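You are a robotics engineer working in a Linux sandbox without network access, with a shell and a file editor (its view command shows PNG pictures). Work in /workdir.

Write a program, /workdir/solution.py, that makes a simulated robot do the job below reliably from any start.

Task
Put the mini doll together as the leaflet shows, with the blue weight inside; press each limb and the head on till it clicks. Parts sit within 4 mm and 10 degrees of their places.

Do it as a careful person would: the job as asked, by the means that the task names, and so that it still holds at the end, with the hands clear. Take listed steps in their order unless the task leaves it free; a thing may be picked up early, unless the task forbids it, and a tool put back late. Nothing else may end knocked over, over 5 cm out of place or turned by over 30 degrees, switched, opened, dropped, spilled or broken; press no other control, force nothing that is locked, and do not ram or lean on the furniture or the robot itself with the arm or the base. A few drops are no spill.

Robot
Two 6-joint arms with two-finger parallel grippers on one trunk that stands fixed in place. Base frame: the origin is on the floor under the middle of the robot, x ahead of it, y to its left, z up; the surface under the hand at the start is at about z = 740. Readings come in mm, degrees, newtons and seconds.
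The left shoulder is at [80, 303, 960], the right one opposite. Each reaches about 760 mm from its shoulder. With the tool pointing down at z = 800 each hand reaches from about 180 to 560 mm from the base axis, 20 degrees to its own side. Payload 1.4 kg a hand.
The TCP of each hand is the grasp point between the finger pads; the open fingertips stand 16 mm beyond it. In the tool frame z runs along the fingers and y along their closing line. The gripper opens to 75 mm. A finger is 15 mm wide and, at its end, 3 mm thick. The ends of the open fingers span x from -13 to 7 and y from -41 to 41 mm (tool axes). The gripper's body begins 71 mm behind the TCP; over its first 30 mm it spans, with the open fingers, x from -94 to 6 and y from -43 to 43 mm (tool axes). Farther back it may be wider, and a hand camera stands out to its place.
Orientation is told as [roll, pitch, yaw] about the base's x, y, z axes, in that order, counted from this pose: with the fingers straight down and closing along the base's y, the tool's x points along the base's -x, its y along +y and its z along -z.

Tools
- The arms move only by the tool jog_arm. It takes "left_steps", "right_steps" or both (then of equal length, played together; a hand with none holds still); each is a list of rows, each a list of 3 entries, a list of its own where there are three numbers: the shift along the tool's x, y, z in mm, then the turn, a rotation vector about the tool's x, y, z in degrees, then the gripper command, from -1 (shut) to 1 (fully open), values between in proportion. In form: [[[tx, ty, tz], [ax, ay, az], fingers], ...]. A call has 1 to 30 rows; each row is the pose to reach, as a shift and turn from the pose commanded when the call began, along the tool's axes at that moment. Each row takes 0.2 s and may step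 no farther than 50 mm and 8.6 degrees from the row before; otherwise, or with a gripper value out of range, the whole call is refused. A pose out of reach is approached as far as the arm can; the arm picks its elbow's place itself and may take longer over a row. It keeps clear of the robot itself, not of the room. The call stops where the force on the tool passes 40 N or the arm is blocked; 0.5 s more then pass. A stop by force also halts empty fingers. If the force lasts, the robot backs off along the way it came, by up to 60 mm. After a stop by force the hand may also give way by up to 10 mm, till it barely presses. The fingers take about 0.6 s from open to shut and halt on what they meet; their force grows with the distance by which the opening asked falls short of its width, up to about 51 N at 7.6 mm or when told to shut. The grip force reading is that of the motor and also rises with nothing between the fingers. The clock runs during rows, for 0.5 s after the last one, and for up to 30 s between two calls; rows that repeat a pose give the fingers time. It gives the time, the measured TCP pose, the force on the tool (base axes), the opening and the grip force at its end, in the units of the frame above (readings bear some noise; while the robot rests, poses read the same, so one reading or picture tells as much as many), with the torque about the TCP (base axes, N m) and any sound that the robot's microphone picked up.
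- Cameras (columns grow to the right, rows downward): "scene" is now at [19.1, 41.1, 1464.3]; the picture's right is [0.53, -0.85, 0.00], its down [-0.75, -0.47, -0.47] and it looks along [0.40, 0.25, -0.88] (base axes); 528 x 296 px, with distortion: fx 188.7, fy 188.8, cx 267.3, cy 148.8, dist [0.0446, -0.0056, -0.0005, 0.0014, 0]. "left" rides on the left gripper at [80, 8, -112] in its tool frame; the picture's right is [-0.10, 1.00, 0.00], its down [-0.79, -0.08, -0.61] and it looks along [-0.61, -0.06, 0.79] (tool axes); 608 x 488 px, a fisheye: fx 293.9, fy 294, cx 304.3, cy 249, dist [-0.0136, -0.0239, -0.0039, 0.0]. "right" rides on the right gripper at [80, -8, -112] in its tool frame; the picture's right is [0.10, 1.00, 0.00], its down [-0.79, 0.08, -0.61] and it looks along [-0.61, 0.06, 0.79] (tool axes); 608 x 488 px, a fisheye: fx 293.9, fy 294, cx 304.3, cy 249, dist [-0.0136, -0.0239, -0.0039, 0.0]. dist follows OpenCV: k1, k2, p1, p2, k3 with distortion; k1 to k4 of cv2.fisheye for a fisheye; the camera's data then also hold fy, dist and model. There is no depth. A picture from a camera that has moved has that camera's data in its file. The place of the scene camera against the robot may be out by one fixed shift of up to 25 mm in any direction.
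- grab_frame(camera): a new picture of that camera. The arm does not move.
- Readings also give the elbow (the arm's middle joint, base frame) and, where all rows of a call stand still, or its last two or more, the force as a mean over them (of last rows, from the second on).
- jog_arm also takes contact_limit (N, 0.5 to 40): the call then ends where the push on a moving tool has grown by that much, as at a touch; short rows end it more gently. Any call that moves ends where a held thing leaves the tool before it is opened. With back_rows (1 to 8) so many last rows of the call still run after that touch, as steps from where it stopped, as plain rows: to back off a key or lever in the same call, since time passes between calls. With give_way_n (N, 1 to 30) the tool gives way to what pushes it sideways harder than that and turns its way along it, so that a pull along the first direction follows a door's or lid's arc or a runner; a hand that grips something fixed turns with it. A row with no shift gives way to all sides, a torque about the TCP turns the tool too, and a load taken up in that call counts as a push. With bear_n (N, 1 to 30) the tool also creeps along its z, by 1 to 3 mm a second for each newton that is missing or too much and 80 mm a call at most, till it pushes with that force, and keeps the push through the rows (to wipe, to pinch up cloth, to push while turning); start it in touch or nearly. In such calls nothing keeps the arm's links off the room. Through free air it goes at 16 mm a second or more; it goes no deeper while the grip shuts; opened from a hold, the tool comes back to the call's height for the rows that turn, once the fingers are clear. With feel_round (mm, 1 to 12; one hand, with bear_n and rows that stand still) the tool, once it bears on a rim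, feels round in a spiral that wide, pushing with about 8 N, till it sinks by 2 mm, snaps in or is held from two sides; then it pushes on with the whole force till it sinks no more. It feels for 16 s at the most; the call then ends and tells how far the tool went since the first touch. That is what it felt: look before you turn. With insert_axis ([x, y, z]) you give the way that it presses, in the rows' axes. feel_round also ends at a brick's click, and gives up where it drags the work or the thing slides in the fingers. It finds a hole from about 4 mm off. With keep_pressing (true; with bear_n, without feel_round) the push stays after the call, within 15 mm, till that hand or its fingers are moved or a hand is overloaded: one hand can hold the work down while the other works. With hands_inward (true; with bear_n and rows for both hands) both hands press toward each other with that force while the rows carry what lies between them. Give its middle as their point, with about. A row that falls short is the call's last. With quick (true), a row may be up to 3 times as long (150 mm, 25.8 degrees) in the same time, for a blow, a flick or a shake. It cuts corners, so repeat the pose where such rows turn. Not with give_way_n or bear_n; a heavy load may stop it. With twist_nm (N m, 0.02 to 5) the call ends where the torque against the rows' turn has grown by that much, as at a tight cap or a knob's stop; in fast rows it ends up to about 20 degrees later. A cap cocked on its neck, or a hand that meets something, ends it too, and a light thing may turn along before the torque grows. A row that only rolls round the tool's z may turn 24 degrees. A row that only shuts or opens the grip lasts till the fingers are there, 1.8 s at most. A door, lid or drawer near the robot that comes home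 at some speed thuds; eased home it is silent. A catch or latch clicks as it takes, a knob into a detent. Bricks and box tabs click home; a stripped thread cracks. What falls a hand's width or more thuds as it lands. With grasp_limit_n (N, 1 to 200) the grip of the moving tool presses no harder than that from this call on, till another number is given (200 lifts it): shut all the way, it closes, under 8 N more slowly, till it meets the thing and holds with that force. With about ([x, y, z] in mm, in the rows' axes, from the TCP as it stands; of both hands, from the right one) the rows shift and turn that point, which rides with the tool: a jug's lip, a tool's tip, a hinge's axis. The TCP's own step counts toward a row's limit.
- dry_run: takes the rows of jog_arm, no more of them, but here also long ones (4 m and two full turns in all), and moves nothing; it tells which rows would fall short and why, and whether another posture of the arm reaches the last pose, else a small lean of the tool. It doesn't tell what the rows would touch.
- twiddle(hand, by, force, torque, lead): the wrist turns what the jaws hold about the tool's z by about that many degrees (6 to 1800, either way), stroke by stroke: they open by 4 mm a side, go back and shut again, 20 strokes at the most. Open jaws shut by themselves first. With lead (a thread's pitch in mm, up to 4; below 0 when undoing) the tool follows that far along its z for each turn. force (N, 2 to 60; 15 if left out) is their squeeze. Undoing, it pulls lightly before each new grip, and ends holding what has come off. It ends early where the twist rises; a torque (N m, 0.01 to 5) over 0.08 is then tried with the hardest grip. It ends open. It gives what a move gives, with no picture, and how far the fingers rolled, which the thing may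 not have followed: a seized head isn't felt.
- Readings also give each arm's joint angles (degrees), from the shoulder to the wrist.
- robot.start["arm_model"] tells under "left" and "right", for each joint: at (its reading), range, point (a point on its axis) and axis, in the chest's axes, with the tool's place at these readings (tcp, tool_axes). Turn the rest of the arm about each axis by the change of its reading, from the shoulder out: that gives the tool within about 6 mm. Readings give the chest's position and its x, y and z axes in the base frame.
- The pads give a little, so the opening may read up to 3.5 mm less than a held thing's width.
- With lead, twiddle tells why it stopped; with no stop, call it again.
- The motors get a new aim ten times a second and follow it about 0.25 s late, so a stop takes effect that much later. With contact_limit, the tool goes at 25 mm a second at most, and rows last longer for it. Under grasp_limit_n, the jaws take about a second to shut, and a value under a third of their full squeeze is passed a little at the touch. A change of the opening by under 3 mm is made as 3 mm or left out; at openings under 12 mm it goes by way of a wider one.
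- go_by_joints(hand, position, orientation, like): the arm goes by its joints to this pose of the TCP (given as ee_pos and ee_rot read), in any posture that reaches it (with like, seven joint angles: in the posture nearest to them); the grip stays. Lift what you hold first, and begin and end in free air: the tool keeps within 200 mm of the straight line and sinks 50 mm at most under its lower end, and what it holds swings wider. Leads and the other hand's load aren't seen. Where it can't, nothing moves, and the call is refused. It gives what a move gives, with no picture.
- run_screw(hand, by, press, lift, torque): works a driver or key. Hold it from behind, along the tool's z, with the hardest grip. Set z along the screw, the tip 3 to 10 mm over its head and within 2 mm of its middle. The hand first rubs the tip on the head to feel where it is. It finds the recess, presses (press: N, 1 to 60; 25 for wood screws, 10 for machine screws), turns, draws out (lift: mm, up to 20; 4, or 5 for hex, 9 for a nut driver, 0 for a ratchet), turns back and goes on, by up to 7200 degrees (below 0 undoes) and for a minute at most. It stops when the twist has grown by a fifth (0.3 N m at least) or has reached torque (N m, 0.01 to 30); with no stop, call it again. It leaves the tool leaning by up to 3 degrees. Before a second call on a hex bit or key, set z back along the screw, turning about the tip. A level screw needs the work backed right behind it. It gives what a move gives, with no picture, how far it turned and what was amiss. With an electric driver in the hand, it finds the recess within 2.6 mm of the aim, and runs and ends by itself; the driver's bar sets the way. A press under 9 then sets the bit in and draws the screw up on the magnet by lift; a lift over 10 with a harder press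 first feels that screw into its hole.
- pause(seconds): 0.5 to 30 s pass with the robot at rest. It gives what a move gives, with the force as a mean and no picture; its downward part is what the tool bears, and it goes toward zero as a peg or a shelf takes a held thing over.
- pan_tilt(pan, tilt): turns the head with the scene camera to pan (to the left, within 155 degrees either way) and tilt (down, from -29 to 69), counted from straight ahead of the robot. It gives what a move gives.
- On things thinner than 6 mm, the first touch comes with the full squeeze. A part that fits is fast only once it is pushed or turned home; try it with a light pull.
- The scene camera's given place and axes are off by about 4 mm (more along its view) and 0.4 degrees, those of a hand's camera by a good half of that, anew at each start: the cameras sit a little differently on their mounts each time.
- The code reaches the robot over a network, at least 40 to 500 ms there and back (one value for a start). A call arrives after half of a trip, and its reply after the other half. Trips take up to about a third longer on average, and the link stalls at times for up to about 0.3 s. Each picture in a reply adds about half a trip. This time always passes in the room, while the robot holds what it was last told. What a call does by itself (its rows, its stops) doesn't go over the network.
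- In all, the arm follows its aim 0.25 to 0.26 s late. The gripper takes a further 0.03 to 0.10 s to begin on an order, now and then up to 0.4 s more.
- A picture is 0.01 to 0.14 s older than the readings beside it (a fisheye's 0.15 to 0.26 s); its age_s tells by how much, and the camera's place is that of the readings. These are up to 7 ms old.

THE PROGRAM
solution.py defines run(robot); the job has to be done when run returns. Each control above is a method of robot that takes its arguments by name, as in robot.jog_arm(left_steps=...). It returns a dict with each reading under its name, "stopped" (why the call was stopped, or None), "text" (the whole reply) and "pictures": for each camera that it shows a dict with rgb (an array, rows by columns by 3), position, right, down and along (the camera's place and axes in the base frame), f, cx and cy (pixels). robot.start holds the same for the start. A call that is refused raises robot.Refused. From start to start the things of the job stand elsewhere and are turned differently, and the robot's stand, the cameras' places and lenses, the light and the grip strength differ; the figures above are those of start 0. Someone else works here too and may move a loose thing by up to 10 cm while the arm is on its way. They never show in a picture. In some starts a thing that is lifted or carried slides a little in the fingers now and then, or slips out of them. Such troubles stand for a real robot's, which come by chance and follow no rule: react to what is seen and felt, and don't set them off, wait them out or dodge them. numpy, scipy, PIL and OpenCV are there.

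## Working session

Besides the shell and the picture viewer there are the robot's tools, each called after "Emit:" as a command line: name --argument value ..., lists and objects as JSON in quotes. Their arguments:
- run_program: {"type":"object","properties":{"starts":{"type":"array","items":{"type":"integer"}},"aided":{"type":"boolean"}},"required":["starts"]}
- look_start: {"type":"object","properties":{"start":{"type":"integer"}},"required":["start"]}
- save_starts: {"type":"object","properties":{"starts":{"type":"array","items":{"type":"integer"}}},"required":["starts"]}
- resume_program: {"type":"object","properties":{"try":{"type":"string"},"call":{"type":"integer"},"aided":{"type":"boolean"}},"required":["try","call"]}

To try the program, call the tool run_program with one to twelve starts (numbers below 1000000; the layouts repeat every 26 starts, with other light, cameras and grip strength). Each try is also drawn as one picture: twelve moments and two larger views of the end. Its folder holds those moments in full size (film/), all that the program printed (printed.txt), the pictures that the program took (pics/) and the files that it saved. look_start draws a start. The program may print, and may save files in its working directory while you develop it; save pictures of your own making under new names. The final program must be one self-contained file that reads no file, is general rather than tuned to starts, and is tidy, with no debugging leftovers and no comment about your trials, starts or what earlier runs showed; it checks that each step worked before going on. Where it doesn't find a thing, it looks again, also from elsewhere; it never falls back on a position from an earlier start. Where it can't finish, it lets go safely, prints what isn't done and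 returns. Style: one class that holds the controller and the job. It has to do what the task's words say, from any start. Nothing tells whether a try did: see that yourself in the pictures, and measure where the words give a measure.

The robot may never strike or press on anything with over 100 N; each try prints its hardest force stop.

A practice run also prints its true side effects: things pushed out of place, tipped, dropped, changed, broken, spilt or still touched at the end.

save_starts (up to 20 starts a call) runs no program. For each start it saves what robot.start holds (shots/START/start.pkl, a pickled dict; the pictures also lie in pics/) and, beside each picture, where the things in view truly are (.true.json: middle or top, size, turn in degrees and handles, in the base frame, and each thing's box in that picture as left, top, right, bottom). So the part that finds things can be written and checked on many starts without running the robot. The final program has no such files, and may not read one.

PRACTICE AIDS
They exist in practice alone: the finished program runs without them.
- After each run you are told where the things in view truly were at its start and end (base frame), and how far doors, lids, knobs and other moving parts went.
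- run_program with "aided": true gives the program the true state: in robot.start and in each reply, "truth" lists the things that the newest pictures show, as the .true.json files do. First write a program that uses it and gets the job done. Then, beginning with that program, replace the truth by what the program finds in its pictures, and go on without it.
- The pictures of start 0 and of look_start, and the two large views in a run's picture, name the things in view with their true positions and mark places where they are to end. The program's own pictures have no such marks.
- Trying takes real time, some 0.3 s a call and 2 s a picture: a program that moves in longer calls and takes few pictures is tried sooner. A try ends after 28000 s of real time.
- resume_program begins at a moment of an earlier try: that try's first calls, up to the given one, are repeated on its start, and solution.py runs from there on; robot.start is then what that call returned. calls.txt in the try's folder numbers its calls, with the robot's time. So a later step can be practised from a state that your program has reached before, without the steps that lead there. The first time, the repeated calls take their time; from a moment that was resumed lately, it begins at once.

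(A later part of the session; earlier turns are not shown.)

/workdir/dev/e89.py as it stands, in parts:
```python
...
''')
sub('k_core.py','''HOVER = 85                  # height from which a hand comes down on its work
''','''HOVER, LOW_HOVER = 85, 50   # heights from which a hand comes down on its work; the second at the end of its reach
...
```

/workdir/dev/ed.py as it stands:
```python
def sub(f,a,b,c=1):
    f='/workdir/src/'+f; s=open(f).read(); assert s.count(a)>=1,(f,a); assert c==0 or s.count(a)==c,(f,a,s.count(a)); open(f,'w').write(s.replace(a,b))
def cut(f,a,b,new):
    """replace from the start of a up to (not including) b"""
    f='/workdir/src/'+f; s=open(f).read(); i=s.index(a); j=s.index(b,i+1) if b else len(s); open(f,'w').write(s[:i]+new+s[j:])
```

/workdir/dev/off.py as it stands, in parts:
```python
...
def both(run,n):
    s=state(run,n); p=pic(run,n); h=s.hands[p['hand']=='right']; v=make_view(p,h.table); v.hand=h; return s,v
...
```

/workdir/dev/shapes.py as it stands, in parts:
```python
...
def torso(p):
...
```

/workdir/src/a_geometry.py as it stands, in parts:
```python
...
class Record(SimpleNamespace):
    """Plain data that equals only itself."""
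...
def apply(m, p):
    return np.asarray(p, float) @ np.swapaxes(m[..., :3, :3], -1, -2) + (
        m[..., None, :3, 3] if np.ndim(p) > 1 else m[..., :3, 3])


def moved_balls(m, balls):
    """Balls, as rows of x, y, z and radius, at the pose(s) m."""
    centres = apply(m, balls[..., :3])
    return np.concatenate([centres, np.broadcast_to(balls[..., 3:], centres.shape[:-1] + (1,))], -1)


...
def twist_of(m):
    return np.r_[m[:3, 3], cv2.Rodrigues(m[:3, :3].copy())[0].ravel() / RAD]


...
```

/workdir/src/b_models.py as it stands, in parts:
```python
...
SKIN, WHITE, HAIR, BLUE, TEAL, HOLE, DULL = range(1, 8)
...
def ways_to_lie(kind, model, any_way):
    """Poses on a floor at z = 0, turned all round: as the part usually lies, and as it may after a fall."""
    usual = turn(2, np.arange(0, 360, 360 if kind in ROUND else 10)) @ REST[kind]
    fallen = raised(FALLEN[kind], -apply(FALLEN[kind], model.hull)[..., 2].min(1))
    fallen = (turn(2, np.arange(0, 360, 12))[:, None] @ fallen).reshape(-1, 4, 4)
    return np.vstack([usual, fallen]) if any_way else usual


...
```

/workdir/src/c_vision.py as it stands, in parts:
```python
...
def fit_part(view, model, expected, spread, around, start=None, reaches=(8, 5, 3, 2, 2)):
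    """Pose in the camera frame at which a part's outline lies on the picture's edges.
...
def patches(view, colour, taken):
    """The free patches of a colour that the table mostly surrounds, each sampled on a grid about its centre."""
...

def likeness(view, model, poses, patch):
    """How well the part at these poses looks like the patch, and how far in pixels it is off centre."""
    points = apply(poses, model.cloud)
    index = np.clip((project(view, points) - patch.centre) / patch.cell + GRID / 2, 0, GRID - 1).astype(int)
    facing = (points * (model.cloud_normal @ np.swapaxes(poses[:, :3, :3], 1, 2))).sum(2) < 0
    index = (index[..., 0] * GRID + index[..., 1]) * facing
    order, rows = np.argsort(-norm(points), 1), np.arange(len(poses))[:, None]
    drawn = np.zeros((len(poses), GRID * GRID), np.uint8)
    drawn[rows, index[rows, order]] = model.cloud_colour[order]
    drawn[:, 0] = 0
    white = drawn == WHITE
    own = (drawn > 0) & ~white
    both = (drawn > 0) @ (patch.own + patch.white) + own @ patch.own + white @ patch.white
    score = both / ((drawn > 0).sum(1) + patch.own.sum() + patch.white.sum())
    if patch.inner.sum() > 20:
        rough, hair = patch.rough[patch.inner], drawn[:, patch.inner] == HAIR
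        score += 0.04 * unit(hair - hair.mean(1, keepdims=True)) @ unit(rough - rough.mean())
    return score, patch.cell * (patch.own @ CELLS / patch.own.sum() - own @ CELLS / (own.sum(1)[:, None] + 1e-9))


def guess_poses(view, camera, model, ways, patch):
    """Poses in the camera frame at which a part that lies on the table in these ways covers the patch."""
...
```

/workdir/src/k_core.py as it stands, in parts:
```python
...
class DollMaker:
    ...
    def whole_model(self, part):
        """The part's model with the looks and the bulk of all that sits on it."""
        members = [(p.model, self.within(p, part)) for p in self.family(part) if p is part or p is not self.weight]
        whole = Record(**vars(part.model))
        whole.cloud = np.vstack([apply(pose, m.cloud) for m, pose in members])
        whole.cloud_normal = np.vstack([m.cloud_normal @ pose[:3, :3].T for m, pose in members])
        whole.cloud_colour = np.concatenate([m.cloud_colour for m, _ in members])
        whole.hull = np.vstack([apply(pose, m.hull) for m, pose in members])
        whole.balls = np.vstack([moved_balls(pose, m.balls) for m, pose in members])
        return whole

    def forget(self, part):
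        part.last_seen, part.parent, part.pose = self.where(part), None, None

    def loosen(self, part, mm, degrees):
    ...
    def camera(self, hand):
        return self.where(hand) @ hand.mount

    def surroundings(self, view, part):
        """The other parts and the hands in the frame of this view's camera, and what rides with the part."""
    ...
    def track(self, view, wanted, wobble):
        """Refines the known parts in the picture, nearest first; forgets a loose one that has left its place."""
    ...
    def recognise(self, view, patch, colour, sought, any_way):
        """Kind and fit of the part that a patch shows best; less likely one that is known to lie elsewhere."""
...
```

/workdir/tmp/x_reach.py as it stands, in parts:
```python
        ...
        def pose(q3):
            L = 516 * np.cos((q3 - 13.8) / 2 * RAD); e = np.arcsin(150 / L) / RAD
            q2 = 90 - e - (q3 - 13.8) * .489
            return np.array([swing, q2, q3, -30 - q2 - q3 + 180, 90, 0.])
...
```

```bash
cd /workdir; cat src/x_dev.py; cat dev/q.sh; cat dev/fall.py; cat dev/off.py; cat resume.sh
```

```text
import pickle, time, os, sys, types
sys.modules['rec'] = types.ModuleType('rec'); sys.modules['rec'].Record = Record; Record.__module__ = 'rec'
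np.set_printoptions(precision=2, suppress=True, linewidth=190)


def true_pose(t):
    c = np.array(t['centre'], float); n = t['name'].split()[-1]
    if n in ('torso', 'head'):
        return n, shift(c[0], c[1], TABLE) @ turn(2, t['yaw'] - 90) @ shift(-2.2 * (n == 'head'), 0, 0)
    if n == 'leg':
        return n, shift(c[0], c[1], TABLE) @ turn(2, t['yaw'] + 173.3) @ shift(-40, 0, 0) @ REST[n]
    if n == 'arm':
        n, s = ('left arm', 1) if t['tilt'] == 94 else ('right arm', -1)
        return n, shift(c[0], c[1], TABLE) @ turn(2, t['yaw'] + 90 * s) @ shift(-22.5, 20 * s, 0) @ REST[n]
    return n, shift(c[0], c[1], TABLE)


class Counting:
    def __init__(s, robot):
        s.r = robot; s.start = robot.start; s.Refused = robot.Refused; s.n = 0; s.last = robot.start; s.truth = robot.start.get('truth')
    def __getattr__(s, k):
        def f(**kw):
            s.n += 1; s.last = getattr(s.r, k)(**kw)
            if s.last.get('truth'): s.truth = s.last['truth']
            if s.last.get('stopped'): print('#%d STOPPED' % s.n, s.last['stopped'])
            extra = [l for l in s.last['text'].split('\n') if not l.startswith(('left', 'right', 'clock', 'chest', 'head pan', 'stops so far', 'stopped in'))]
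            extra += [l for l in s.last['text'].split('\n') if 'reach' in l]
            if extra and k != 'grab_frame': print('#%d' % s.n, k, extra)
            return s.last
        return f


class Trial(DollMaker):
    quiet = True
    def __init__(s, robot):
        os.makedirs('dbg', exist_ok=True)
        if 'BLOB' in globals():
            s.robot = Counting(robot); s.models = build_models(); s.load(BLOB)
        else: super().__init__(Counting(robot))
    def say(s, *a): print('#%d' % s.robot.n, *a)
    def state(s, full):
        return pickle.dumps({k: v for k, v in s.__dict__.items() if k not in ('robot', 'models', 'view', 'shots', 'plan') and (full or k != 'room')}, 4)
    def dump(s, name):
        for p in s.parts: p.model = None
        views = [h.__dict__.pop('view', None) for h in s.hands]
        open('dbg/%s.pkl' % name, 'wb').write(pickle.dumps((s.robot.n, s.state(not name.isdigit()))))
        for p in s.parts: p.model = s.models[p.kind]
        for h, v in zip(s.hands, views): h.view = v
    def load(s, blob):
        s.robot.n, st = pickle.loads(blob); s.__dict__.update(pickle.loads(st)); s.shots = [None]; s.clicked = False; s.__dict__.setdefault('shaken', False)
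        for j in s.jobs:
            for k in list_jobs(s.models):
                if k.kind == j.kind and norm(k.seats[0, :3, 3] - j.seats[0, :3, 3]) < 12: j.__dict__.update(k.__dict__)
        for h in s.hands: h.__dict__.setdefault('failures', []); h.view = Record(focal=np.array([294., 294]), centre=np.array([304., 246]), lens=[0, -.0039, -.0239, -.0136, 1], green=np.zeros((488, 608)))
        for p in s.parts: p.model = s.models[p.kind]; p.__dict__.setdefault('awry', False)
    def snapshot(s, hand):
        v = super().snapshot(hand); s.dump('%04d' % s.robot.n)
        pickle.dump(dict(s.robot.last['pictures'][hand.name], rgb=cv2.imencode('.png', v.rgb)[1], hand=hand.name), open('dbg/%04d.pic' % s.robot.n, 'wb'))
        return v
    def draw(s, view):
        k = 2; im = cv2.resize((255 * (view.rgb / 255.) ** .7).astype(np.uint8), None, fx=k, fy=k, interpolation=cv2.INTER_CUBIC)
        for p in s.known():
            l = outline(view, p.model, s.expectation(view, p).pose, s.surroundings(view, p))
            if len(l.point) < 3: continue
            find_edges(view, l, 3)
            for uv, q, o in zip(project(view, l.point), l.sure, l.offset):
                cv2.circle(im, tuple(np.round(uv * k + .5).astype(int).tolist()), 1, (80, 80, 255) if q < .3 else (0, 255, 0) if abs(o) < 1 else (255, 0, 0), -1)
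        cv2.imwrite('dbg/%04d_%s.jpg' % (s.robot.n, view.hand.name), im[..., ::-1])
    def look(s, hand, *wanted, **kw):
        r = super().look(hand, *wanted, **kw); s.draw(hand.view)
        s.say('look', hand.name, r, ' '.join('%s%s:%.2f/%d/%d' % ('' if p.fit.good else '!', p.kind.replace(' ', '')[:5], p.fit.match, p.fit.shown, p.fit.oddness) for p in s.known() if p.fit and p.fit.shown > 15))
        return r
    def settle(s, hand, goal):
        n = s.robot.n; super().settle(hand, goal); m = twist_about(s.where(hand)[:3, 3], goal @ inverse(s.where(hand)))
        if norm(m[:3]) > 2: s.say('settle', hand.name, s.robot.n - n, m)
    def follow(s, hand, path, learn=True, extra=0.):
        q0, c0 = hand.q.copy(), backward(hand.name, hand.command); r = super().follow(hand, path, learn, extra)
        with open('dbg/follow.txt', 'a') as f: print(s.robot.n, hand.index, int(learn), len(path), *np.r_[q0, c0, path[-1], backward(hand.name, hand.command), hand.q].round(3), file=f)
        return r
    def from_truth(s, things):
        for t in things:
            k, P = true_pose(t)
            for p in s.parts:
                if p.kind == k and (p.pose is None or norm(p.pose[:3, 3] - P[:3, 3]) < 20):
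                    if p.pose is None: s.assume(p, None, P, 2, 3); s.put_on_table(p)
                    break
    def refresh_map(s):
        if s.shots[0] is not None: super().refresh_map()
    def pick(s, hand, part, grasp):
        s.say('PICK', hand.name, part.kind, 'at', twist_of(s.where(part)), 'tilt %.0f' % tilt_of(s.where(part) @ grasp)); super().pick(hand, part, grasp)
        s.say('picked', hand.opening, twist_of(grasp @ part.pose))
    def put_down(s, hand, part, station):
        s.say('PUT', twist_of(station)); super().put_down(hand, part, station); s.say('put', part.pose is not None and twist_of(inverse(station) @ s.where(part)))
    def watch(s, plan, touched=0.):
        a = twist_of(inverse(s.where(s.torso) @ plan.seat) @ s.where(plan.part)); super().watch(plan, touched)
        s.say('read', a[:3], 'seen', twist_of(inverse(s.where(s.torso) @ plan.seat) @ s.where(plan.part)), 'F', plan.hand.force)
    def prepare(s):
        s.dump('P%04d' % s.robot.n); return super().prepare()
    def hold(s, plan):
        s.plan = plan; s.dump('hold%04d' % s.robot.n); s.say('HOLD'); super().hold(plan)
    def pulse(s, plan, *a):
        r = super().pulse(plan, *a); s.say('pulse', plan.job.kind, a, r, 'SNAP' * s.clicked); return r
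    def press(s, plan):
        s.plan = plan; s.dump('press%04d' % s.robot.n); super().press(plan)
    def assemble(s, plan):
        s.say('JOB', plan.job.kind); super().assemble(plan); s.say('done', plan.job.kind, twist_of(inverse(plan.seat) @ plan.part.pose))
    def recover(s):
        import traceback; s.say('RECOVER', [(f.name, f.lineno) for f in traceback.extract_tb(sys.exc_info()[2])][2:]); super().recover()
    def forget(s, part):
        s.say('FORGET', part.kind); super().forget(part)
    def accept(s, view, part, fit, anew):
        super().accept(view, part, fit, anew)
        if anew: s.say('FOUND', part.kind, twist_of(s.where(part)).round(), 'merit %.2f' % fit.merit)


def run(robot):
    os.makedirs('dbg', exist_ok=True); out = sys.stdout; sys.stdout = open('dbg/log.txt', 'w', 1)
    try: Trial(robot).run()
    finally:
        sys.stdout = out; lines = open('dbg/log.txt').read().split('\n')
        print('; '.join(l[9:] for l in lines if l.startswith('Setback'))[:400], '|', lines[-2])
#!/bin/sh
# q.sh RUN: the main events of every start of a run
for d in /workdir/runs/$1*; do [ -f $d/dbg/log.txt ] && cp $d/dbg/log.txt $d/printed.txt; echo "== $d"; sed '/^Traceback/,$d' $d/printed.txt | grep -v -e ' look ' -e ' read ' -e ' settle ' -e 'heard: snap' -e ' picked ' -e ' put ' -e ' HOLD' -e ' JOB ' -e ' done ' -e 'SNAP$'| awk '/DROPPED|PICK/{p=1} p' | sed "s/  */ /g; s/\([0-9]\)\.[0-9]* /\1 /g; s/\([0-9]\)\.[0-9]*\]/\1]/g; s/'centre': //g; s/'yaw': //g; s/'tilt': /t/g; s/\.0,/,/g; s/('\([a-z_]*\)', [0-9]*)/\1/g; s/ at \[[^]]*\]//g" | cut -c1-130 | awk '{k=$0; sub(/^#[0-9]* /,"",k); if(k==a||k==b){}else print; b=a; a=k}' | tr "\n" ";"; echo; done
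from fake import *
import fake
CASES={'weight':(2,turn(1,90)),'leg':(3,turn(0,90)),'leg45':(3,turn(0,45)),'arm':(5,turn(0,180)),'arm2':(5,turn(1,122)@turn(2,-8)),'arm3':(5,turn(1,58)@turn(2,-3)),'arm4':(5,turn(1,-90)@turn(2,-39)),'head':(1,turn(1,97)@turn(2,60)),'torso':(0,turn(1,-94)),'soother':(7,turn(1,113))}
class Fallen(Fake):
    def setup(s,n,seed=0):
        super().setup(n,seed); k,R=CASES[CASE[0]]; p=s.parts[k]; m=apply(p.pose,p.model.middle)
        P=turn(2,s.random.uniform(0,360)+n*50)@R; P=shift(*(m-apply(P,p.model.middle))[:2],TABLE-apply(P,p.model.hull)[:,2].min())@P; p.pose=P
    def put_on_table(s,part):
        P=s.where(part); Q=P@inverse(REST[part.kind]); a=np.arccos(min(Q[2,2],1))/RAD
        if a>1: s.log[-1]+='(tip%d)'%a
        if a<SETTLES[part.kind]+1: part.pose=shift(P[0,3],P[1,3],TABLE)@turn(2,np.arctan2(Q[1,0]-Q[0,1],Q[0,0]+Q[1,1])/RAD)@REST[part.kind]
    def forget(s,part): pass
    def find_in_place(s,hand,part): pass
fake.Fake=Fallen; CASE=[None]
def j(a):
    CASE[0]=a[0]; import io,contextlib; f=io.StringIO()
    with contextlib.redirect_stdout(f): s=job(a[1])
    key={'arm':'larm','arm2':'larm','arm3':'larm','arm4':'larm','leg45':'leg'}.get(a[0],a[0]); print(a[0],f.getvalue().split('|')[0],*[l for l in s.log if key in l or 'SETB' in l],flush=True)
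from multiprocessing import Pool
Pool(2).map(j,[(c,n) for c in sys.argv[1].split(',') for n in map(int,sys.argv[2:])],1)
"""offline access to logged states and pictures"""
import sys,glob,pickle,cv2,numpy as np,os
src=''.join(open(f).read() for f in sorted(glob.glob('/workdir/src/[a-w]_*.py')))+open('/workdir/src/x_dev.py').read()
exec(compile(src,'all','exec'),globals())
_M=None
def blank():
    global _M
    s=Trial.__new__(Trial); s.robot=Record(n=0)
    if _M is None: _M=build_models()
    s.models=_M; return s
def rundir(run): return sorted(glob.glob('/workdir/runs/%s*'%run))[0]
def state(run,name):
    s=blank(); f=glob.glob(rundir(run)+'/**/%s.pkl'%(name if isinstance(name,str) else '%04d'%name),recursive=True)[0]
    s.load(open(f,'rb').read()); return s
def pic(run,n):
    p=pickle.load(open(glob.glob(rundir(run)+'/**/%04d.pic'%n,recursive=True)[0],'rb')); p['rgb']=cv2.imdecode(p['rgb'],1); return p
def both(run,n):
    s=state(run,n); p=pic(run,n); h=s.hands[p['hand']=='right']; v=make_view(p,h.table); v.hand=h; return s,v
def overlay(s,v,fits,k=3,reach=3):
    im=cv2.resize((255*(v.rgb/255.)**.7).astype(np.uint8),None,fx=k,fy=k,interpolation=cv2.INTER_CUBIC); pts=[]
    for p,pose in fits:
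        l=outline(v,p.model,pose,s.surroundings(v,p))
        if len(l.point)<3: continue
        find_edges(v,l,reach); uvs=project(v,l.point); pts.append(uvs)
        for uv,q,o in zip(uvs,l.sure,l.offset):
            cv2.circle(im,tuple(np.round(uv*k+(k-1)/2).astype(int).tolist()),1,(80,80,255) if q<.3 else (0,255,0) if abs(o)<1 else (255,0,0),-1)
    if not pts: return cv2.resize(im,(600,600))[...,::-1].copy()
    pts=np.vstack(pts); c=(pts.min(0)+pts.max(0))/2; r=max((pts.max(0)-pts.min(0)).max()/2+12,30)
    return cv2.resize(cv2.getRectSubPix(im,(int(2*r*k),)*2,tuple((c*k).tolist())),(600,600),interpolation=cv2.INTER_AREA)[...,::-1].copy()
def sheet(ims,names=None,n=3,f='/workdir/tmp/a.png'):
    for im,t in zip(ims,names or []): cv2.putText(im,t,(5,20),0,.6,(0,255,255),2)
    while len(ims)%n: ims.append(ims[0]*0)
    cv2.imwrite(f,np.vstack([np.hstack(ims[i:i+n]) for i in range(0,len(ims),n)]))
LAY=pickle.load(open('/workdir/tmp/layouts.pkl','rb'))
def truth(n): return [true_pose(t) for t in LAY[n%26] if 'shirt' not in t['name'] and 'leaf' not in t['name']]
def reading(name,q,opening=75.):
    tool=forward(name,q); r=tool@DOWN
    return {name+'_ee_pos':tool[:3,3],name+'_ee_rot':np.array([np.arctan2(r[2,1],r[2,2]),-np.arcsin(r[2,0]),np.arctan2(r[1,0],r[0,0])])/RAD,name+'_grip_width':opening,name+'_contact_force':[0,0,0]}
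def survey_replies(n):
    d='/workdir/runs/%s_start%d'%('025' if n<12 else '026' if n<24 else '027',n); out=[]
    for f in sorted(glob.glob(d+'/dbg/*.pic')):
        st=pickle.loads(pickle.loads(open(f[:-4]+'.pkl','rb').read())[1]); p=pickle.load(open(f,'rb')); p['rgb']=cv2.imdecode(p['rgb'],1)
        r={'pictures':{p['hand']:p},'hand':p['hand'],'name':f[-8:-4],'mounts':[h.mount for h in st['hands']]}
        for h in st['hands']: r.update(reading(h.name,h.q,h.opening))
        out.append(r)
    return out
def maker(first,cls=None):
    """a DollMaker that starts at these readings"""
    blank(); globals()['build_models']=lambda:_M
    start=dict(first,pictures={})
    for name,m in zip(SIDE,first['mounts']):
        c=shift(first[name+'_ee_pos'])@turn(2,first[name+'_ee_rot'][2])@turn(1,first[name+'_ee_rot'][1])@turn(0,first[name+'_ee_rot'][0])@DOWN@m
        start['pictures'][name]=dict(position=c[:3,3],along=c[:3,2],down=c[:3,1])
    return (cls or DollMaker)(Record(start=start))
#!/bin/sh
# resume.sh RUN STATE files...
r=$(ls -d runs/$1* | head -1); f=$(find $r -name "$2.pkl" | head -1); shift; shift
python3 -c "import base64,zlib;print('\nimport base64,zlib\nBLOB=zlib.decompress(base64.b64decode(%r))'%base64.b64encode(zlib.compress(open('$f','rb').read())).decode())" > src/z_blob.py
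./build.sh x_dev.py z_blob.py "$@"
```

```bash
cd /workdir; cp -r src old/src_3018; ls runs | tail -15; ls runs/070_start238/dbg | tr '\n' ' ' | cut -c1-3000; sed -n '/SABOTAGE/,$p' runs/070_start238/dbg/log.txt | cut -c1-170 | head -60
```

```text
069_start229
069_start230
069_start231
070_start232
070_start233
070_start234
070_start235
070_start236
070_start237
070_start238
070_start239
071_start222
071_start224
071_start226
071_start234
0011.pic 0011.pkl 0011_left.jpg 0015.pic 0015.pkl 0015_left.jpg 0018.pic 0018.pkl 0018_left.jpg 0021.pic 0021.pkl 0021_left.jpg 0023.pic 0023.pkl 0023_left.jpg 0028.pic 0028.pkl 0028_right.jpg 0031.pic 0031.pkl 0031_right.jpg 0034.pic 0034.pkl 0034_right.jpg 0037.pic 0037.pkl 0037_right.jpg 0040.pic 0040.pkl 0040_right.jpg 0045.pic 0045.pkl 0045_left.jpg 0047.pic 0047.pkl 0047_left.jpg 0051.pic 0051.pkl 0051_left.jpg 0055.pic 0055.pkl 0055_left.jpg 0059.pic 0059.pkl 0059_left.jpg 0064.pic 0064.pkl 0064_left.jpg 0067.pic 0067.pkl 0067_left.jpg 0074.pic 0074.pkl 0074_left.jpg 0077.pic 0077.pkl 0077_left.jpg 0081.pic 0081.pkl 0081_left.jpg 0083.pic 0083.pkl 0083_left.jpg 0085.pic 0085.pkl 0085_left.jpg 0089.pic 0089.pkl 0089_left.jpg 0096.pic 0096.pkl 0096_left.jpg 0102.pic 0102.pkl 0102_left.jpg 0103.pic 0103.pkl 0103_left.jpg 0108.pic 0108.pkl 0108_right.jpg 0109.pic 0109.pkl 0109_left.jpg 0113.pic 0113.pkl 0113_right.jpg 0114.pic 0114.pkl 0114_left.jpg 0118.pic 0118.pkl 0118_right.jpg 0119.pic 0119.pkl 0119_left.jpg 0123.pic 0123.pkl 0123_right.jpg 0124.pic 0124.pkl 0124_left.jpg 0128.pic 0128.pkl 0128_right.jpg 0129.pic 0129.pkl 0129_left.jpg 0133.pic 0133.pkl 0133_right.jpg 0134.pic 0134.pkl 0134_left.jpg 0138.pic 0138.pkl 0138_right.jpg 0139.pic 0139.pkl 0139_left.jpg 0143.pic 0143.pkl 0143_right.jpg 0144.pic 0144.pkl 0144_left.jpg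 0148.pic 0148.pkl 0148_right.jpg 0149.pic 0149.pkl 0149_left.jpg 0152.pic 0152.pkl 0152_right.jpg 0153.pic 0153.pkl 0153_left.jpg 0155.pic 0155.pkl 0155_right.jpg 0156.pic 0156.pkl 0156_left.jpg 0159.pic 0159.pkl 0159_left.jpg 0163.pic 0163.pkl 0163_left.jpg 0167.pic 0167.pkl 0167_right.jpg 0170.pic 0170.pkl 0170_right.jpg 0173.pic 0173.pkl 0173_right.jpg 0175.pic 0175.pkl 0175_right.jpg 0180.pic 0180.pkl 0180_right.jpg 0184.pic 0184.pkl 0184_right.jpg 0185.pic 0185.pkl 0185_right.jpg 0190.pic 0190.pkl 0190_left.jpg 0191.pic 0191.pkl 0191_right.jpg 0195.pic 0195.pkl 0195_left.jpg 0196.pic 0196.pkl 0196_right.jpg 0199.pic 0199.pkl 0199_left.jpg 0200.pic 0200.pkl 0200_right.jpg 0202.pic 0202.pkl 0202_left.jpg 0203.pic 0203.pkl 0203_right.jpg 0205.pic 0205.pkl 0205_left.jpg 0206.pic 0206.pkl 0206_right.jpg 0209.pic 0209.pkl 0209_left.jpg 0213.pic 0213.pkl 0213_left.jpg 0216.pic 0216.pkl 0216_left.jpg 0220.pic 0220.pkl 0220_left.jpg 0224.pic 0224.pkl 0224_left.jpg 0225.pic 0225.pkl 0225_right.jpg 0228.pic 0228.pkl 0228_right.jpg 0231.pic 0231.pkl 0231_right.jpg 0234.pic 0234.pkl 0234_left.jpg 0244.pic 0244.pkl 0244_left.jpg 0246.pic 0246.pkl 0246_left.jpg 0248.pic 0248.pkl 0248_left.jpg 0250.pic 0250.pkl 0250_left.jpg 0256.pic 0256.pkl 0256_left.jpg 0260.pic 0260.pkl 0260_left.jpg 0261.pic 0261.pkl 0261_left.jpg 0266.pic 0266.pkl 0266_right.jpg 0267.pic 0267.pkl 0267_left.jpg 0270.pic 0270.pkl 0270_right.jpg 0271.pic 0271.pkl 0271_left.jpg 0275.pic 0275.pkl 0275_right.jpg 0276.pic 0276.pkl 0276_left.jpg 0278.pic 0278.pkl 0278_right.jpg 0279.pic 0279.pkl 0279_left.jpg 0281.pic 0281.pkl 0281_right.jpg 0282.pic 0282.pkl 02
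#547 SABOTAGE torso -70 4
#547 PICK right torso at [ 492.16 -106.4   740.67    0.32   -0.31  177.69] tilt 8
#549 look right True torso:0.67/252/0 head:0.95/117/0 weigh:0.98/66/1 leg:0.96/158/0 leg:0.98/200/0 lefta:0.96/136/1 right:0.93/170/0 sooth:0.88/58/0
#551 look right True torso:0.69/320/0 head:1.05/53/0 weigh:0.92/78/0 leg:0.94/191/0 leg:0.98/232/0 lefta:0.92/144/0 right:0.97/104/0 sooth:0.89/52/0
#553 look right True torso:0.71/375/0 weigh:0.95/82/0 leg:0.97/200/0 leg:0.95/223/0 lefta:0.84/173/0 right:0.93/95/0 sooth:0.89/49/0
#555 look right True torso:0.71/414/0 leg:0.94/216/0 leg:0.93/222/0 lefta:0.77/184/0 right:0.98/27/0 sooth:0.83/25/0
#558 look right True torso:0.60/281/0 leg:0.96/217/1 leg:0.93/229/0 lefta:0.74/186/0
#560 picked 46.7 [-0.7  -0.46  4.93  0.04  0.15 -0.17]
#567 FORGET torso
#572 look right True head:0.99/149/0
#575 FOUND torso [ 547. -104.  769.   42.  -88.   38.] merit 0.78
#575 look right True torso:0.83/166/1 !leg:0.41/169/1 leg:0.87/270/10 lefta:0.73/138/3 right:0.95/119/8 sooth:0.98/69/0
#577 look right True !torso:0.13/219/1 !weigh:0.10/41/0 !leg:0.01/246/0 !leg:0.02/239/0 !lefta:0.21/140/0 !right:0.27/149/3
#579 look right True !torso:0.43/208/6 weigh:0.80/49/2 !leg:0.00/196/0 !leg:0.05/194/0 !lefta:0.23/111/3 !right:0.05/187/0 sooth:0.97/47/0
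Setback: no way to move the doll
#579 RECOVER [('step', 2350), ('prepare', 2497), ('prepare', 1999), ('place_doll', 1962)]
Setback: no way to move the doll
#582 RECOVER [('step', 2350), ('prepare', 2497), ('prepare', 1999), ('place_doll', 1962)]
Setback: no way to move the doll
#583 RECOVER [('step', 2350), ('prepare', 2497), ('prepare', 1999), ('place_doll', 1962)]
#587 look right True torso:0.84/317/7 !weigh:0.53/50/0 !leg:0.10/287/0 leg:0.55/136/4 !lefta:0.12/118/0 right:0.53/109/0
#590 look right True torso:0.87/327/5 !weigh:0.43/56/1 leg:0.54/360/12 leg:0.93/233/3 lefta:0.70/175/4
#592 FORGET torso
#598 look right True head:0.90/109/1 sooth:0.94/51/0
#602 look right True sooth:0.93/69/3
#605 look right True 
#608 look right True 
#610 look right True 
#614 look right True 
#616 look right True 
#618 look right True 
#621 look right True 
#624 look right True 
#628 look right True 
#631 look right True 
#635 look right True head:0.94/129/0 sooth:0.88/70/0
#638 look right True head:0.99/195/6 sooth:0.89/71/0
#642 look right True 
#644 look right True head:1.00/167/0
#647 look right True 
#649 look right True head:1.01/78/0
#652 look right True 
#655 look right True 
#659 look right True head:0.93/85/0 sooth:0.96/60/0
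#662 look right True sooth:0.93/38/1
#665 look right True head:0.99/147/0
#668 look right True 
#671 look right True 
#676 look right True head:0.98/146/0 sooth:0.86/46/0
#678 look right True 
#683 look left True head:0.96/232/1 sooth:0.95/65/1
#689 look left True head:0.97/215/0 sooth:0.93/59/0
#694 look right True 
#697 look right True 
#701 look right True 
#706 look left True head:0.97/120/1
#709 look left True 
#713 look right True 
#716 look right True 
#720 look right True 
```

```bash
cd /workdir/dev; export OMP_NUM_THREADS=1 OPENBLAS_NUM_THREADS=1; cat show.py; python3 show.py 070_start238 575 577 579 598 602 635
```

```text
import sys,glob,cv2,numpy as np
run=sorted(glob.glob('/workdir/runs/%s*'%sys.argv[1]))[0];ims=[];z=None
for a in sys.argv[2:]:
    if a.startswith('z'): z=[int(x) for x in a[1:].split(',')];continue
    f=sorted(glob.glob(run+'/**/%04d_*.jpg'%int(a),recursive=True))
    if not f: print('no',a);continue
    im=cv2.imread(f[0])
    im=im[z[1]*2-z[2]*2:z[1]*2+z[2]*2,z[0]*2-z[2]*2:z[0]*2+z[2]*2] if z else im[:,120:1096]
    im=cv2.resize(im,(600,600),interpolation=cv2.INTER_AREA);cv2.putText(im,f[0].split('/')[-1][:-4],(5,20),0,.7,(0,255,255),2);ims.append(im)
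n=2 if len(ims) in(2,4) else min(3,len(ims))
while len(ims)%n: ims.append(ims[0]*0)
cv2.imwrite('/workdir/tmp/a.png',np.vstack([np.hstack(ims[i:i+n]) for i in range(0,len(ims),n)]))
```

View /workdir/tmp/a.png

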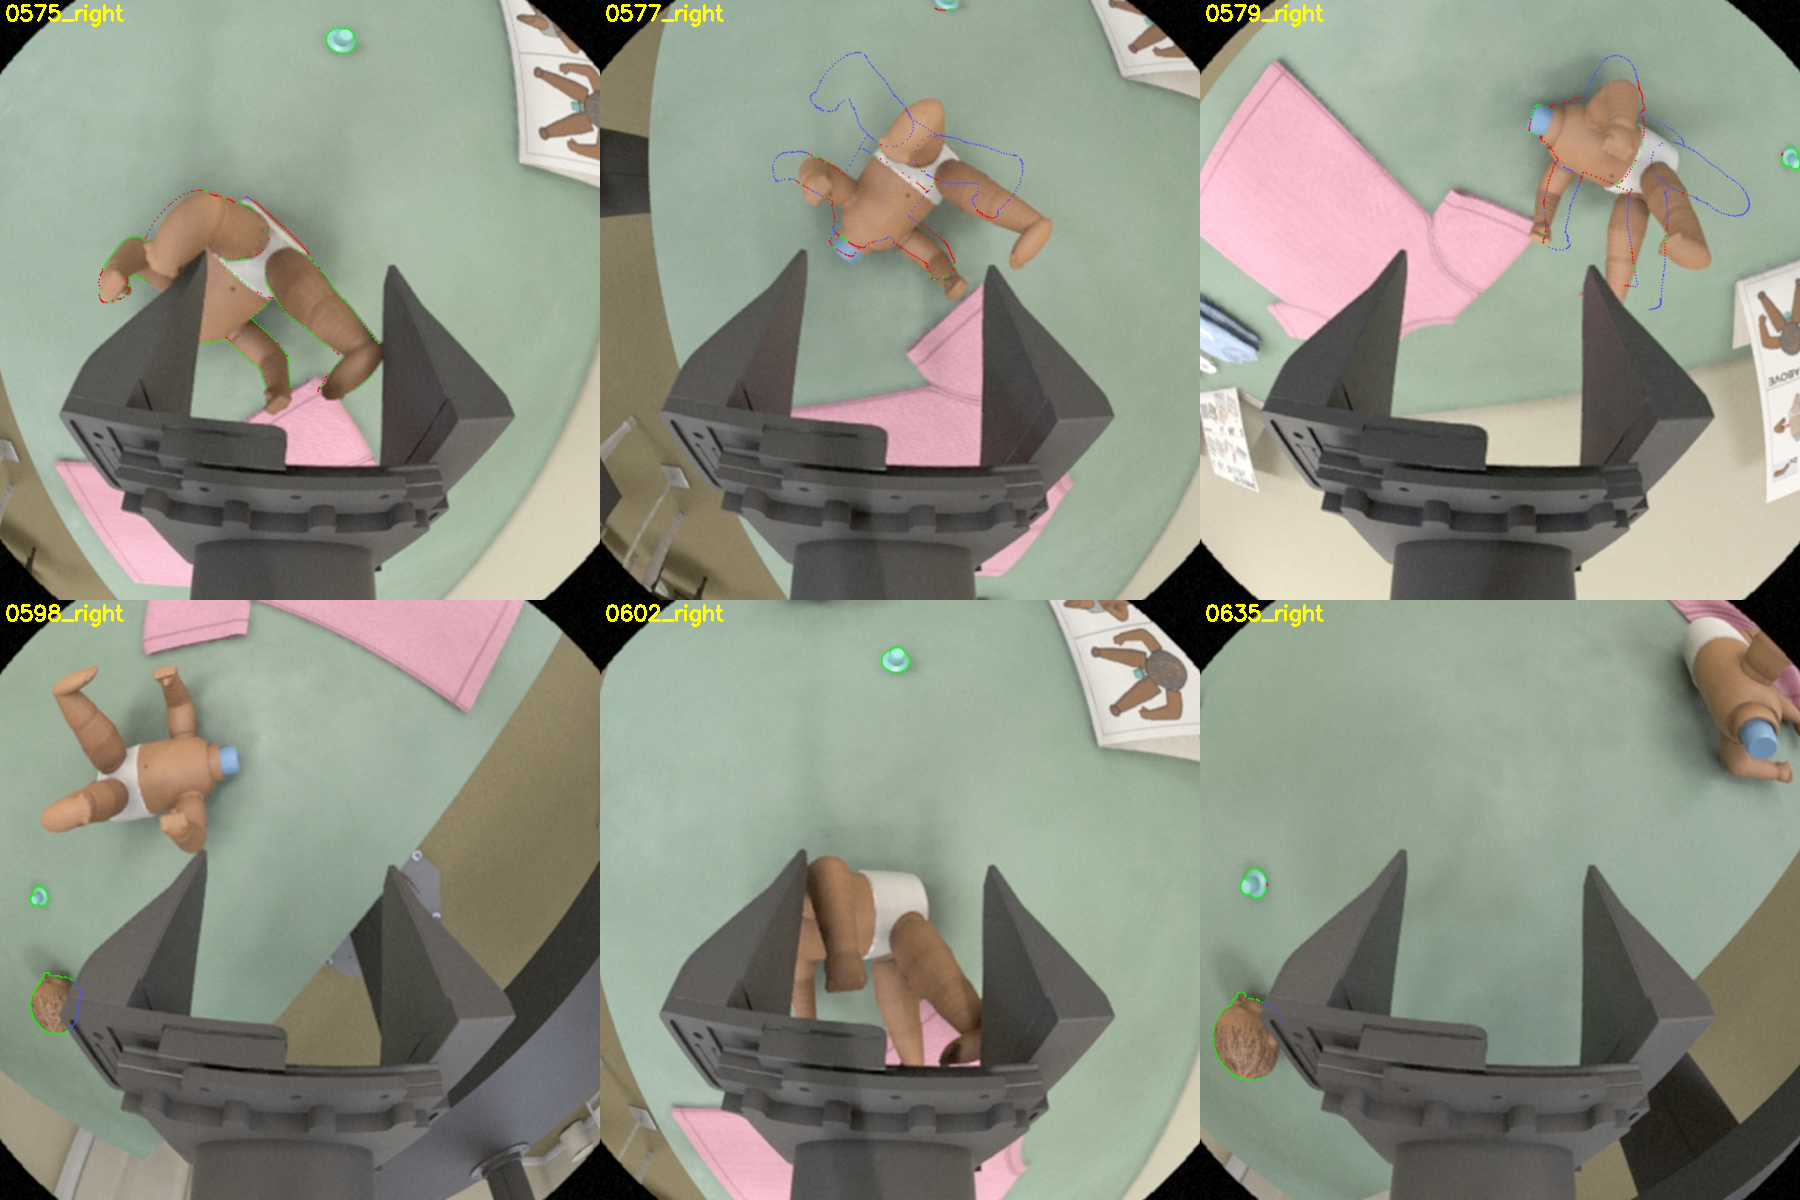

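```bash
cd /workdir/dev; export OMP_NUM_THREADS=1 OPENBLAS_NUM_THREADS=1; cat > e1.py <<'E'
from ed import *
cut('k_core.py','        whole = Record(**vars(part.model))','    def forget(','''        whole = Record(**vars(part.model))
        for name in ("cloud", "hull", "point"):
            setattr(whole, name, np.vstack([apply(pose, getattr(m, name)) for m, pose in members]))
        for name in ("cloud_normal", "normal1", "normal2", "across"):
            setattr(whole, name, np.vstack([getattr(m, name) @ pose[:3, :3].T for m, pose in members]))
        for name in ("cloud_colour", "colour1", "colour2", "length"):
            setattr(whole, name, np.concatenate([getattr(m, name) for m, _ in members]))
        whole.balls = np.vstack([moved_balls(pose, m.balls) for m, pose in members])
        return whole

''')
E
cat > r1.py <<'E'
from off import *
import time
def test(run,n):
    s,v=both(run,n); v.strays=[]
    for p in s.parts: p.fit=None
    if s.torso.pose is not None: s.forget(s.torso)
    s.track(v,[],12); t=time.time(); out=[]
    for patch in patches(v,SKIN,np.zeros(v.ground.shape,bool)):
        if patch.cell<3: continue
        f=s.recognise(v,patch,SKIN,[s.torso],True)
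        out.append('%s merit %.2f like %.2f match %.2f odd %.0f'%(getattr(f,'kind',None),f.merit,getattr(f,'likeness',0),getattr(f,'match',0),getattr(f,'oddness',0))+(str(twist_of(s.camera(v.hand)@f.pose).round()) if hasattr(f,'pose') else ''))
    print(run,n,out,'%.1fs'%(time.time()-t))
for n in (572,575,577,579,587,590,598,602): test('070_start238',n)
E
python3 r1.py | grep -v FORGET; python3 e1.py; python3 r1.py | grep -v FORGET; for d in 234 235 236 239; do echo $d; grep -e SABOT -e 'FOUND torso' -e 'FORGET torso' ../runs/070_start$d/dbg/log.txt | cut -c1-100 | head -20; done
```

```text
070_start238 572 ['None merit 0.00 like 0.00 match 0.00 odd 0', 'None merit 0.00 like 0.00 match 0.00 odd 0', 'None merit 0.00 like 0.00 match 0.00 odd 0'] 14.3s
070_start238 575 ['torso merit 0.78 like 0.87 match 0.83 odd 1[ 543. -105.  772.   43.  -86.   37.]', 'None merit 0.00 like 0.00 match 0.00 odd 0', 'None merit 0.00 like 0.00 match 0.00 odd 0'] 13.8s
070_start238 577 ['None merit 0.00 like 0.00 match 0.00 odd 0', 'None merit 0.00 like 0.00 match 0.00 odd 0'] 9.3s
070_start238 579 ['None merit 0.00 like 0.00 match 0.00 odd 0', 'None merit 0.00 like 0.00 match 0.00 odd 0', 'None merit 0.00 like 0.00 match 0.00 odd 0'] 14.0s
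070_start238 587 ['None merit 0.00 like 0.00 match 0.00 odd 0', 'None merit 0.00 like 0.00 match 0.00 odd 0'] 9.1s
070_start238 590 ['None merit 0.00 like 0.00 match 0.00 odd 0', 'head merit 0.41 like 0.77 match 0.32 odd 2[ 501. -156.  745.   -0.   -3.  134.]'] 9.2s
070_start238 598 ['None merit 0.00 like 0.00 match 0.00 odd 0', 'None merit 0.00 like 0.00 match 0.00 odd 0'] 9.3s
070_start238 602 ['None merit 0.00 like 0.00 match 0.00 odd 0'] 4.8s
070_start238 572 ['None merit 0.00 like 0.00 match 0.00 odd 0', 'None merit 0.00 like 0.00 match 0.00 odd 0', 'None merit 0.00 like 0.00 match 0.00 odd 0'] 14.0s
070_start238 575 ['torso merit 0.82 like 0.91 match 0.87 odd 2[ 543. -108.  764.   43.  -83.   36.]', 'None merit 0.00 like 0.00 match 0.00 odd 0', 'None merit 0.00 like 0.00 match 0.00 odd 0'] 14.4s
070_start238 577 ['None merit 0.00 like 0.00 match 0.00 odd 0', 'None merit 0.00 like 0.00 match 0.00 odd 0'] 9.6s
070_start238 579 ['None merit 0.00 like 0.00 match 0.00 odd 0', 'None merit 0.00 like 0.00 match 0.00 odd 0', 'None merit 0.00 like 0.00 match 0.00 odd 0'] 14.7s
070_start238 587 ['None merit 0.00 like 0.00 match 0.00 odd 0', 'None merit 0.00 like 0.00 match 0.00 odd 0'] 10.1s
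070_start238 590 ['None merit 0.00 like 0.00 match 0.00 odd 0', 'head merit 0.41 like 0.77 match 0.32 odd 2[ 501. -156.  745.   -0.   -3.  134.]'] 9.9s
070_start238 598 ['None merit 0.00 like 0.00 match 0.00 odd 0', 'None merit 0.00 like 0.00 match 0.00 odd 0'] 10.0s
070_start238 602 ['None merit 0.00 like 0.00 match 0.00 odd 0'] 5.0s
234
#14 FOUND torso [354. 129. 740.  -0.   0. -60.] merit 0.84
#595 SABOTAGE torso -65 4
#620 FORGET torso
#624 FOUND torso [515. -67. 775. 109.   2.  91.] merit 0.82
#643 FORGET torso
#649 FOUND torso [519. -85. 765. 110.  23. 113.] merit 0.80
#667 FORGET torso
#675 FOUND torso [503. -55. 772. 108.  29. 105.] merit 0.83
#695 FORGET torso
#704 FOUND torso [512. -70. 768. 111.  22. 108.] merit 0.78
#721 FORGET torso
#727 FOUND torso [509. -66. 769. 109.  32. 110.] merit 0.78
#745 FORGET torso
#753 FOUND torso [ 513.  -80.  770. -114.  -56. -126.] merit 0.81
#773 FORGET torso
#780 FOUND torso [ 500.   -8.  770. -114.   23. -112.] merit 0.84
#801 FORGET torso
#807 FOUND torso [ 532.  -59.  770. -105.  -62. -120.] merit 0.85
#823 FORGET torso
#853 FOUND torso [453.  64. 765. -57. -87. -93.] merit 0.88
235
#12 FOUND torso [464. 118. 740.  -0.   0.  55.] merit 0.77
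#124 SABOTAGE torso 70 4
#151 FORGET torso
#172 FOUND torso [490.  90. 768.  32. -90.  -0.] merit 0.80
#177 NO SABOTAGE
#226 FORGET torso
#233 FOUND torso [ 449.   32.  769. -110.  -60. -112.] merit 0.80
#286 FORGET torso
#291 FOUND torso [441.  38. 768.  96. -41.  69.] merit 0.80
#347 FORGET torso
#351 FOUND torso [405. -32. 740.   0.   0. 144.] merit 0.85
236
#15 FOUND torso [525.  45. 740.   0.   0.  32.] merit 0.85
#611 NO SABOTAGE
239
#13 FOUND torso [435.  71. 740.  -0.   0.   5.] merit 0.84
#298 SABOTAGE torso -70 4
#322 FORGET torso
#327 FOUND torso [476.  69. 771. -58. -98. -93.] merit 0.79
#377 FORGET torso
#388 FOUND torso [466.  70. 740.   0.   0. 171.] merit 0.80
```

```bash
cd /workdir/dev; export OMP_NUM_THREADS=1 OPENBLAS_NUM_THREADS=1; cat > r2.py <<'E'
from off import *
import time
def test(run,n):
    s,v=both(run,n); v.strays=[]
    for p in s.parts: p.fit=None
    if s.torso.pose is not None: s.forget(s.torso)
    s.track(v,[],12); camera=s.camera(v.hand)
    patch=max(patches(v,SKIN,np.zeros(v.ground.shape,bool)),key=lambda p:p.cell)
    model=s.whole_model(s.torso); around=s.surroundings(v,s.torso); around.parts=[]
    ways=ways_to_lie('torso',model,True)
    poses,scores=guess_poses(v,camera,model,ways,patch); print(run,n)
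    for k in np.argsort(-scores)[:4]:
        middle, up, axis = apply(poses[k], model.middle), camera[2, :3], poses[k, :3, model.long]
        spread = np.diag([3.0] * 3 + [4.0] * 3) ** 2
        spread[:3, :3] += 0.06 ** 2 * np.outer(middle, middle)
        spread[3:, 3:] += 10 ** 2 * (np.outer(up, up) + np.outer(axis, axis))
        out=[]
        for r in ((6,4,3,2),(13,8,6,4,3,2)):
            fit=fit_part(v,model,poses[k],spread,around,reaches=r)
            fit=fit_part(v,model,poses[k],spread,around,fit.pose,(5,3,2))
            out.append('like %.2f match %.2f odd %.0f'%(likeness(v,model,fit.pose[None],patch)[0][0],fit.match,fit.oddness))
        P=camera@fit.pose
        print('  %.2f'%scores[k],out,(P[2,:3]).round(2),(camera@poses[k])[2,:3].round(2))
for n in (572,577,579,587,598): test('070_start238',n)
E
python3 r2.py | grep -v FORGET
```

```text
070_start238 572
  0.66 ['like 0.67 match 0.11 odd 2', 'like 0.73 match 0.17 odd 3'] [ 0.96  0.24 -0.15] [ 0.96  0.26 -0.07]
  0.65 ['like 0.65 match 0.09 odd 0', 'like 0.70 match 0.14 odd 7'] [ 0.88  0.44 -0.16] [ 0.86  0.5  -0.07]
  0.65 ['like 0.64 match 0.07 odd 2', 'like 0.65 match 0.10 odd 4'] [ 0.83  0.55 -0.09] [ 0.86  0.5  -0.07]
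  0.64 ['like 0.64 match 0.08 odd 1', 'like 0.64 match 0.12 odd 1'] [ 1.   -0.04 -0.04] [ 1.    0.   -0.07]
070_start238 577
  0.59 ['like 0.58 match 0.04 odd 1', 'like 0.56 match 0.07 odd 0'] [ 0.9   0.44 -0.08] [ 0.86  0.5  -0.07]
  0.58 ['like 0.59 match 0.13 odd 1', 'like 0.67 match 0.22 odd 5'] [-0.99  0.08 -0.15] [-1.    0.   -0.07]
  0.58 ['like 0.57 match 0.08 odd 0', 'like 0.58 match 0.09 odd 2'] [ 0.74 -0.67 -0.11] [ 0.71 -0.71 -0.07]
  0.57 ['like 0.53 match 0.07 odd 1', 'like 0.55 match 0.08 odd 1'] [ 0.72 -0.7  -0.03] [ 0.71 -0.71 -0.07]
070_start238 579
  0.58 ['like 0.60 match 0.13 odd 1', 'like 0.60 match 0.13 odd 1'] [ 0.99  0.08 -0.1 ] [ 1.    0.   -0.07]
  0.56 ['like 0.56 match 0.10 odd 3', 'like 0.59 match 0.10 odd 3'] [ 0.98  0.17 -0.05] [ 0.96  0.26 -0.07]
  0.56 ['like 0.55 match 0.05 odd 0', 'like 0.56 match 0.06 odd 0'] [ 0.96  0.27 -0.05] [ 0.96  0.26 -0.07]
  0.55 ['like 0.54 match 0.05 odd 0', 'like 0.53 match 0.05 odd 1'] [ 0.97 -0.22 -0.06] [ 0.96 -0.26 -0.07]
070_start238 587
  0.50 ['like 0.51 match 0.04 odd 1', 'like 0.51 match 0.03 odd 2'] [-0.02 -0.07  1.  ] [ 0. -0.  1.]
  0.50 ['like 0.53 match 0.09 odd 1', 'like 0.54 match 0.10 odd 2'] [-0.    0.04  1.  ] [ 0. -0.  1.]
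  0.49 ['like 0.48 match 0.05 odd 1', 'like 0.49 match 0.05 odd 1'] [-0.02  0.02  1.  ] [0. 0. 1.]
  0.49 ['like 0.48 match 0.05 odd 0', 'like 0.50 match 0.06 odd 1'] [0.01 0.03 1.  ] [-0. -0.  1.]
070_start238 598
  0.61 ['like 0.58 match 0.12 odd 2', 'like 0.58 match 0.13 odd 2'] [ 0.93 -0.37 -0.01] [ 0.96 -0.26 -0.07]
  0.60 ['like 0.65 match 0.13 odd 2', 'like 0.67 match 0.13 odd 3'] [-0.99  0.03 -0.12] [-1.   -0.   -0.07]
  0.60 ['like 0.59 match 0.07 odd 0', 'like 0.57 match 0.09 odd 1'] [ 0.99 -0.09 -0.06] [ 0.96 -0.26 -0.07]
  0.60 ['like 0.60 match 0.11 odd 1', 'like 0.60 match 0.10 odd 1'] [ 0.88 -0.48 -0.07] [ 0.86 -0.5  -0.07]
```

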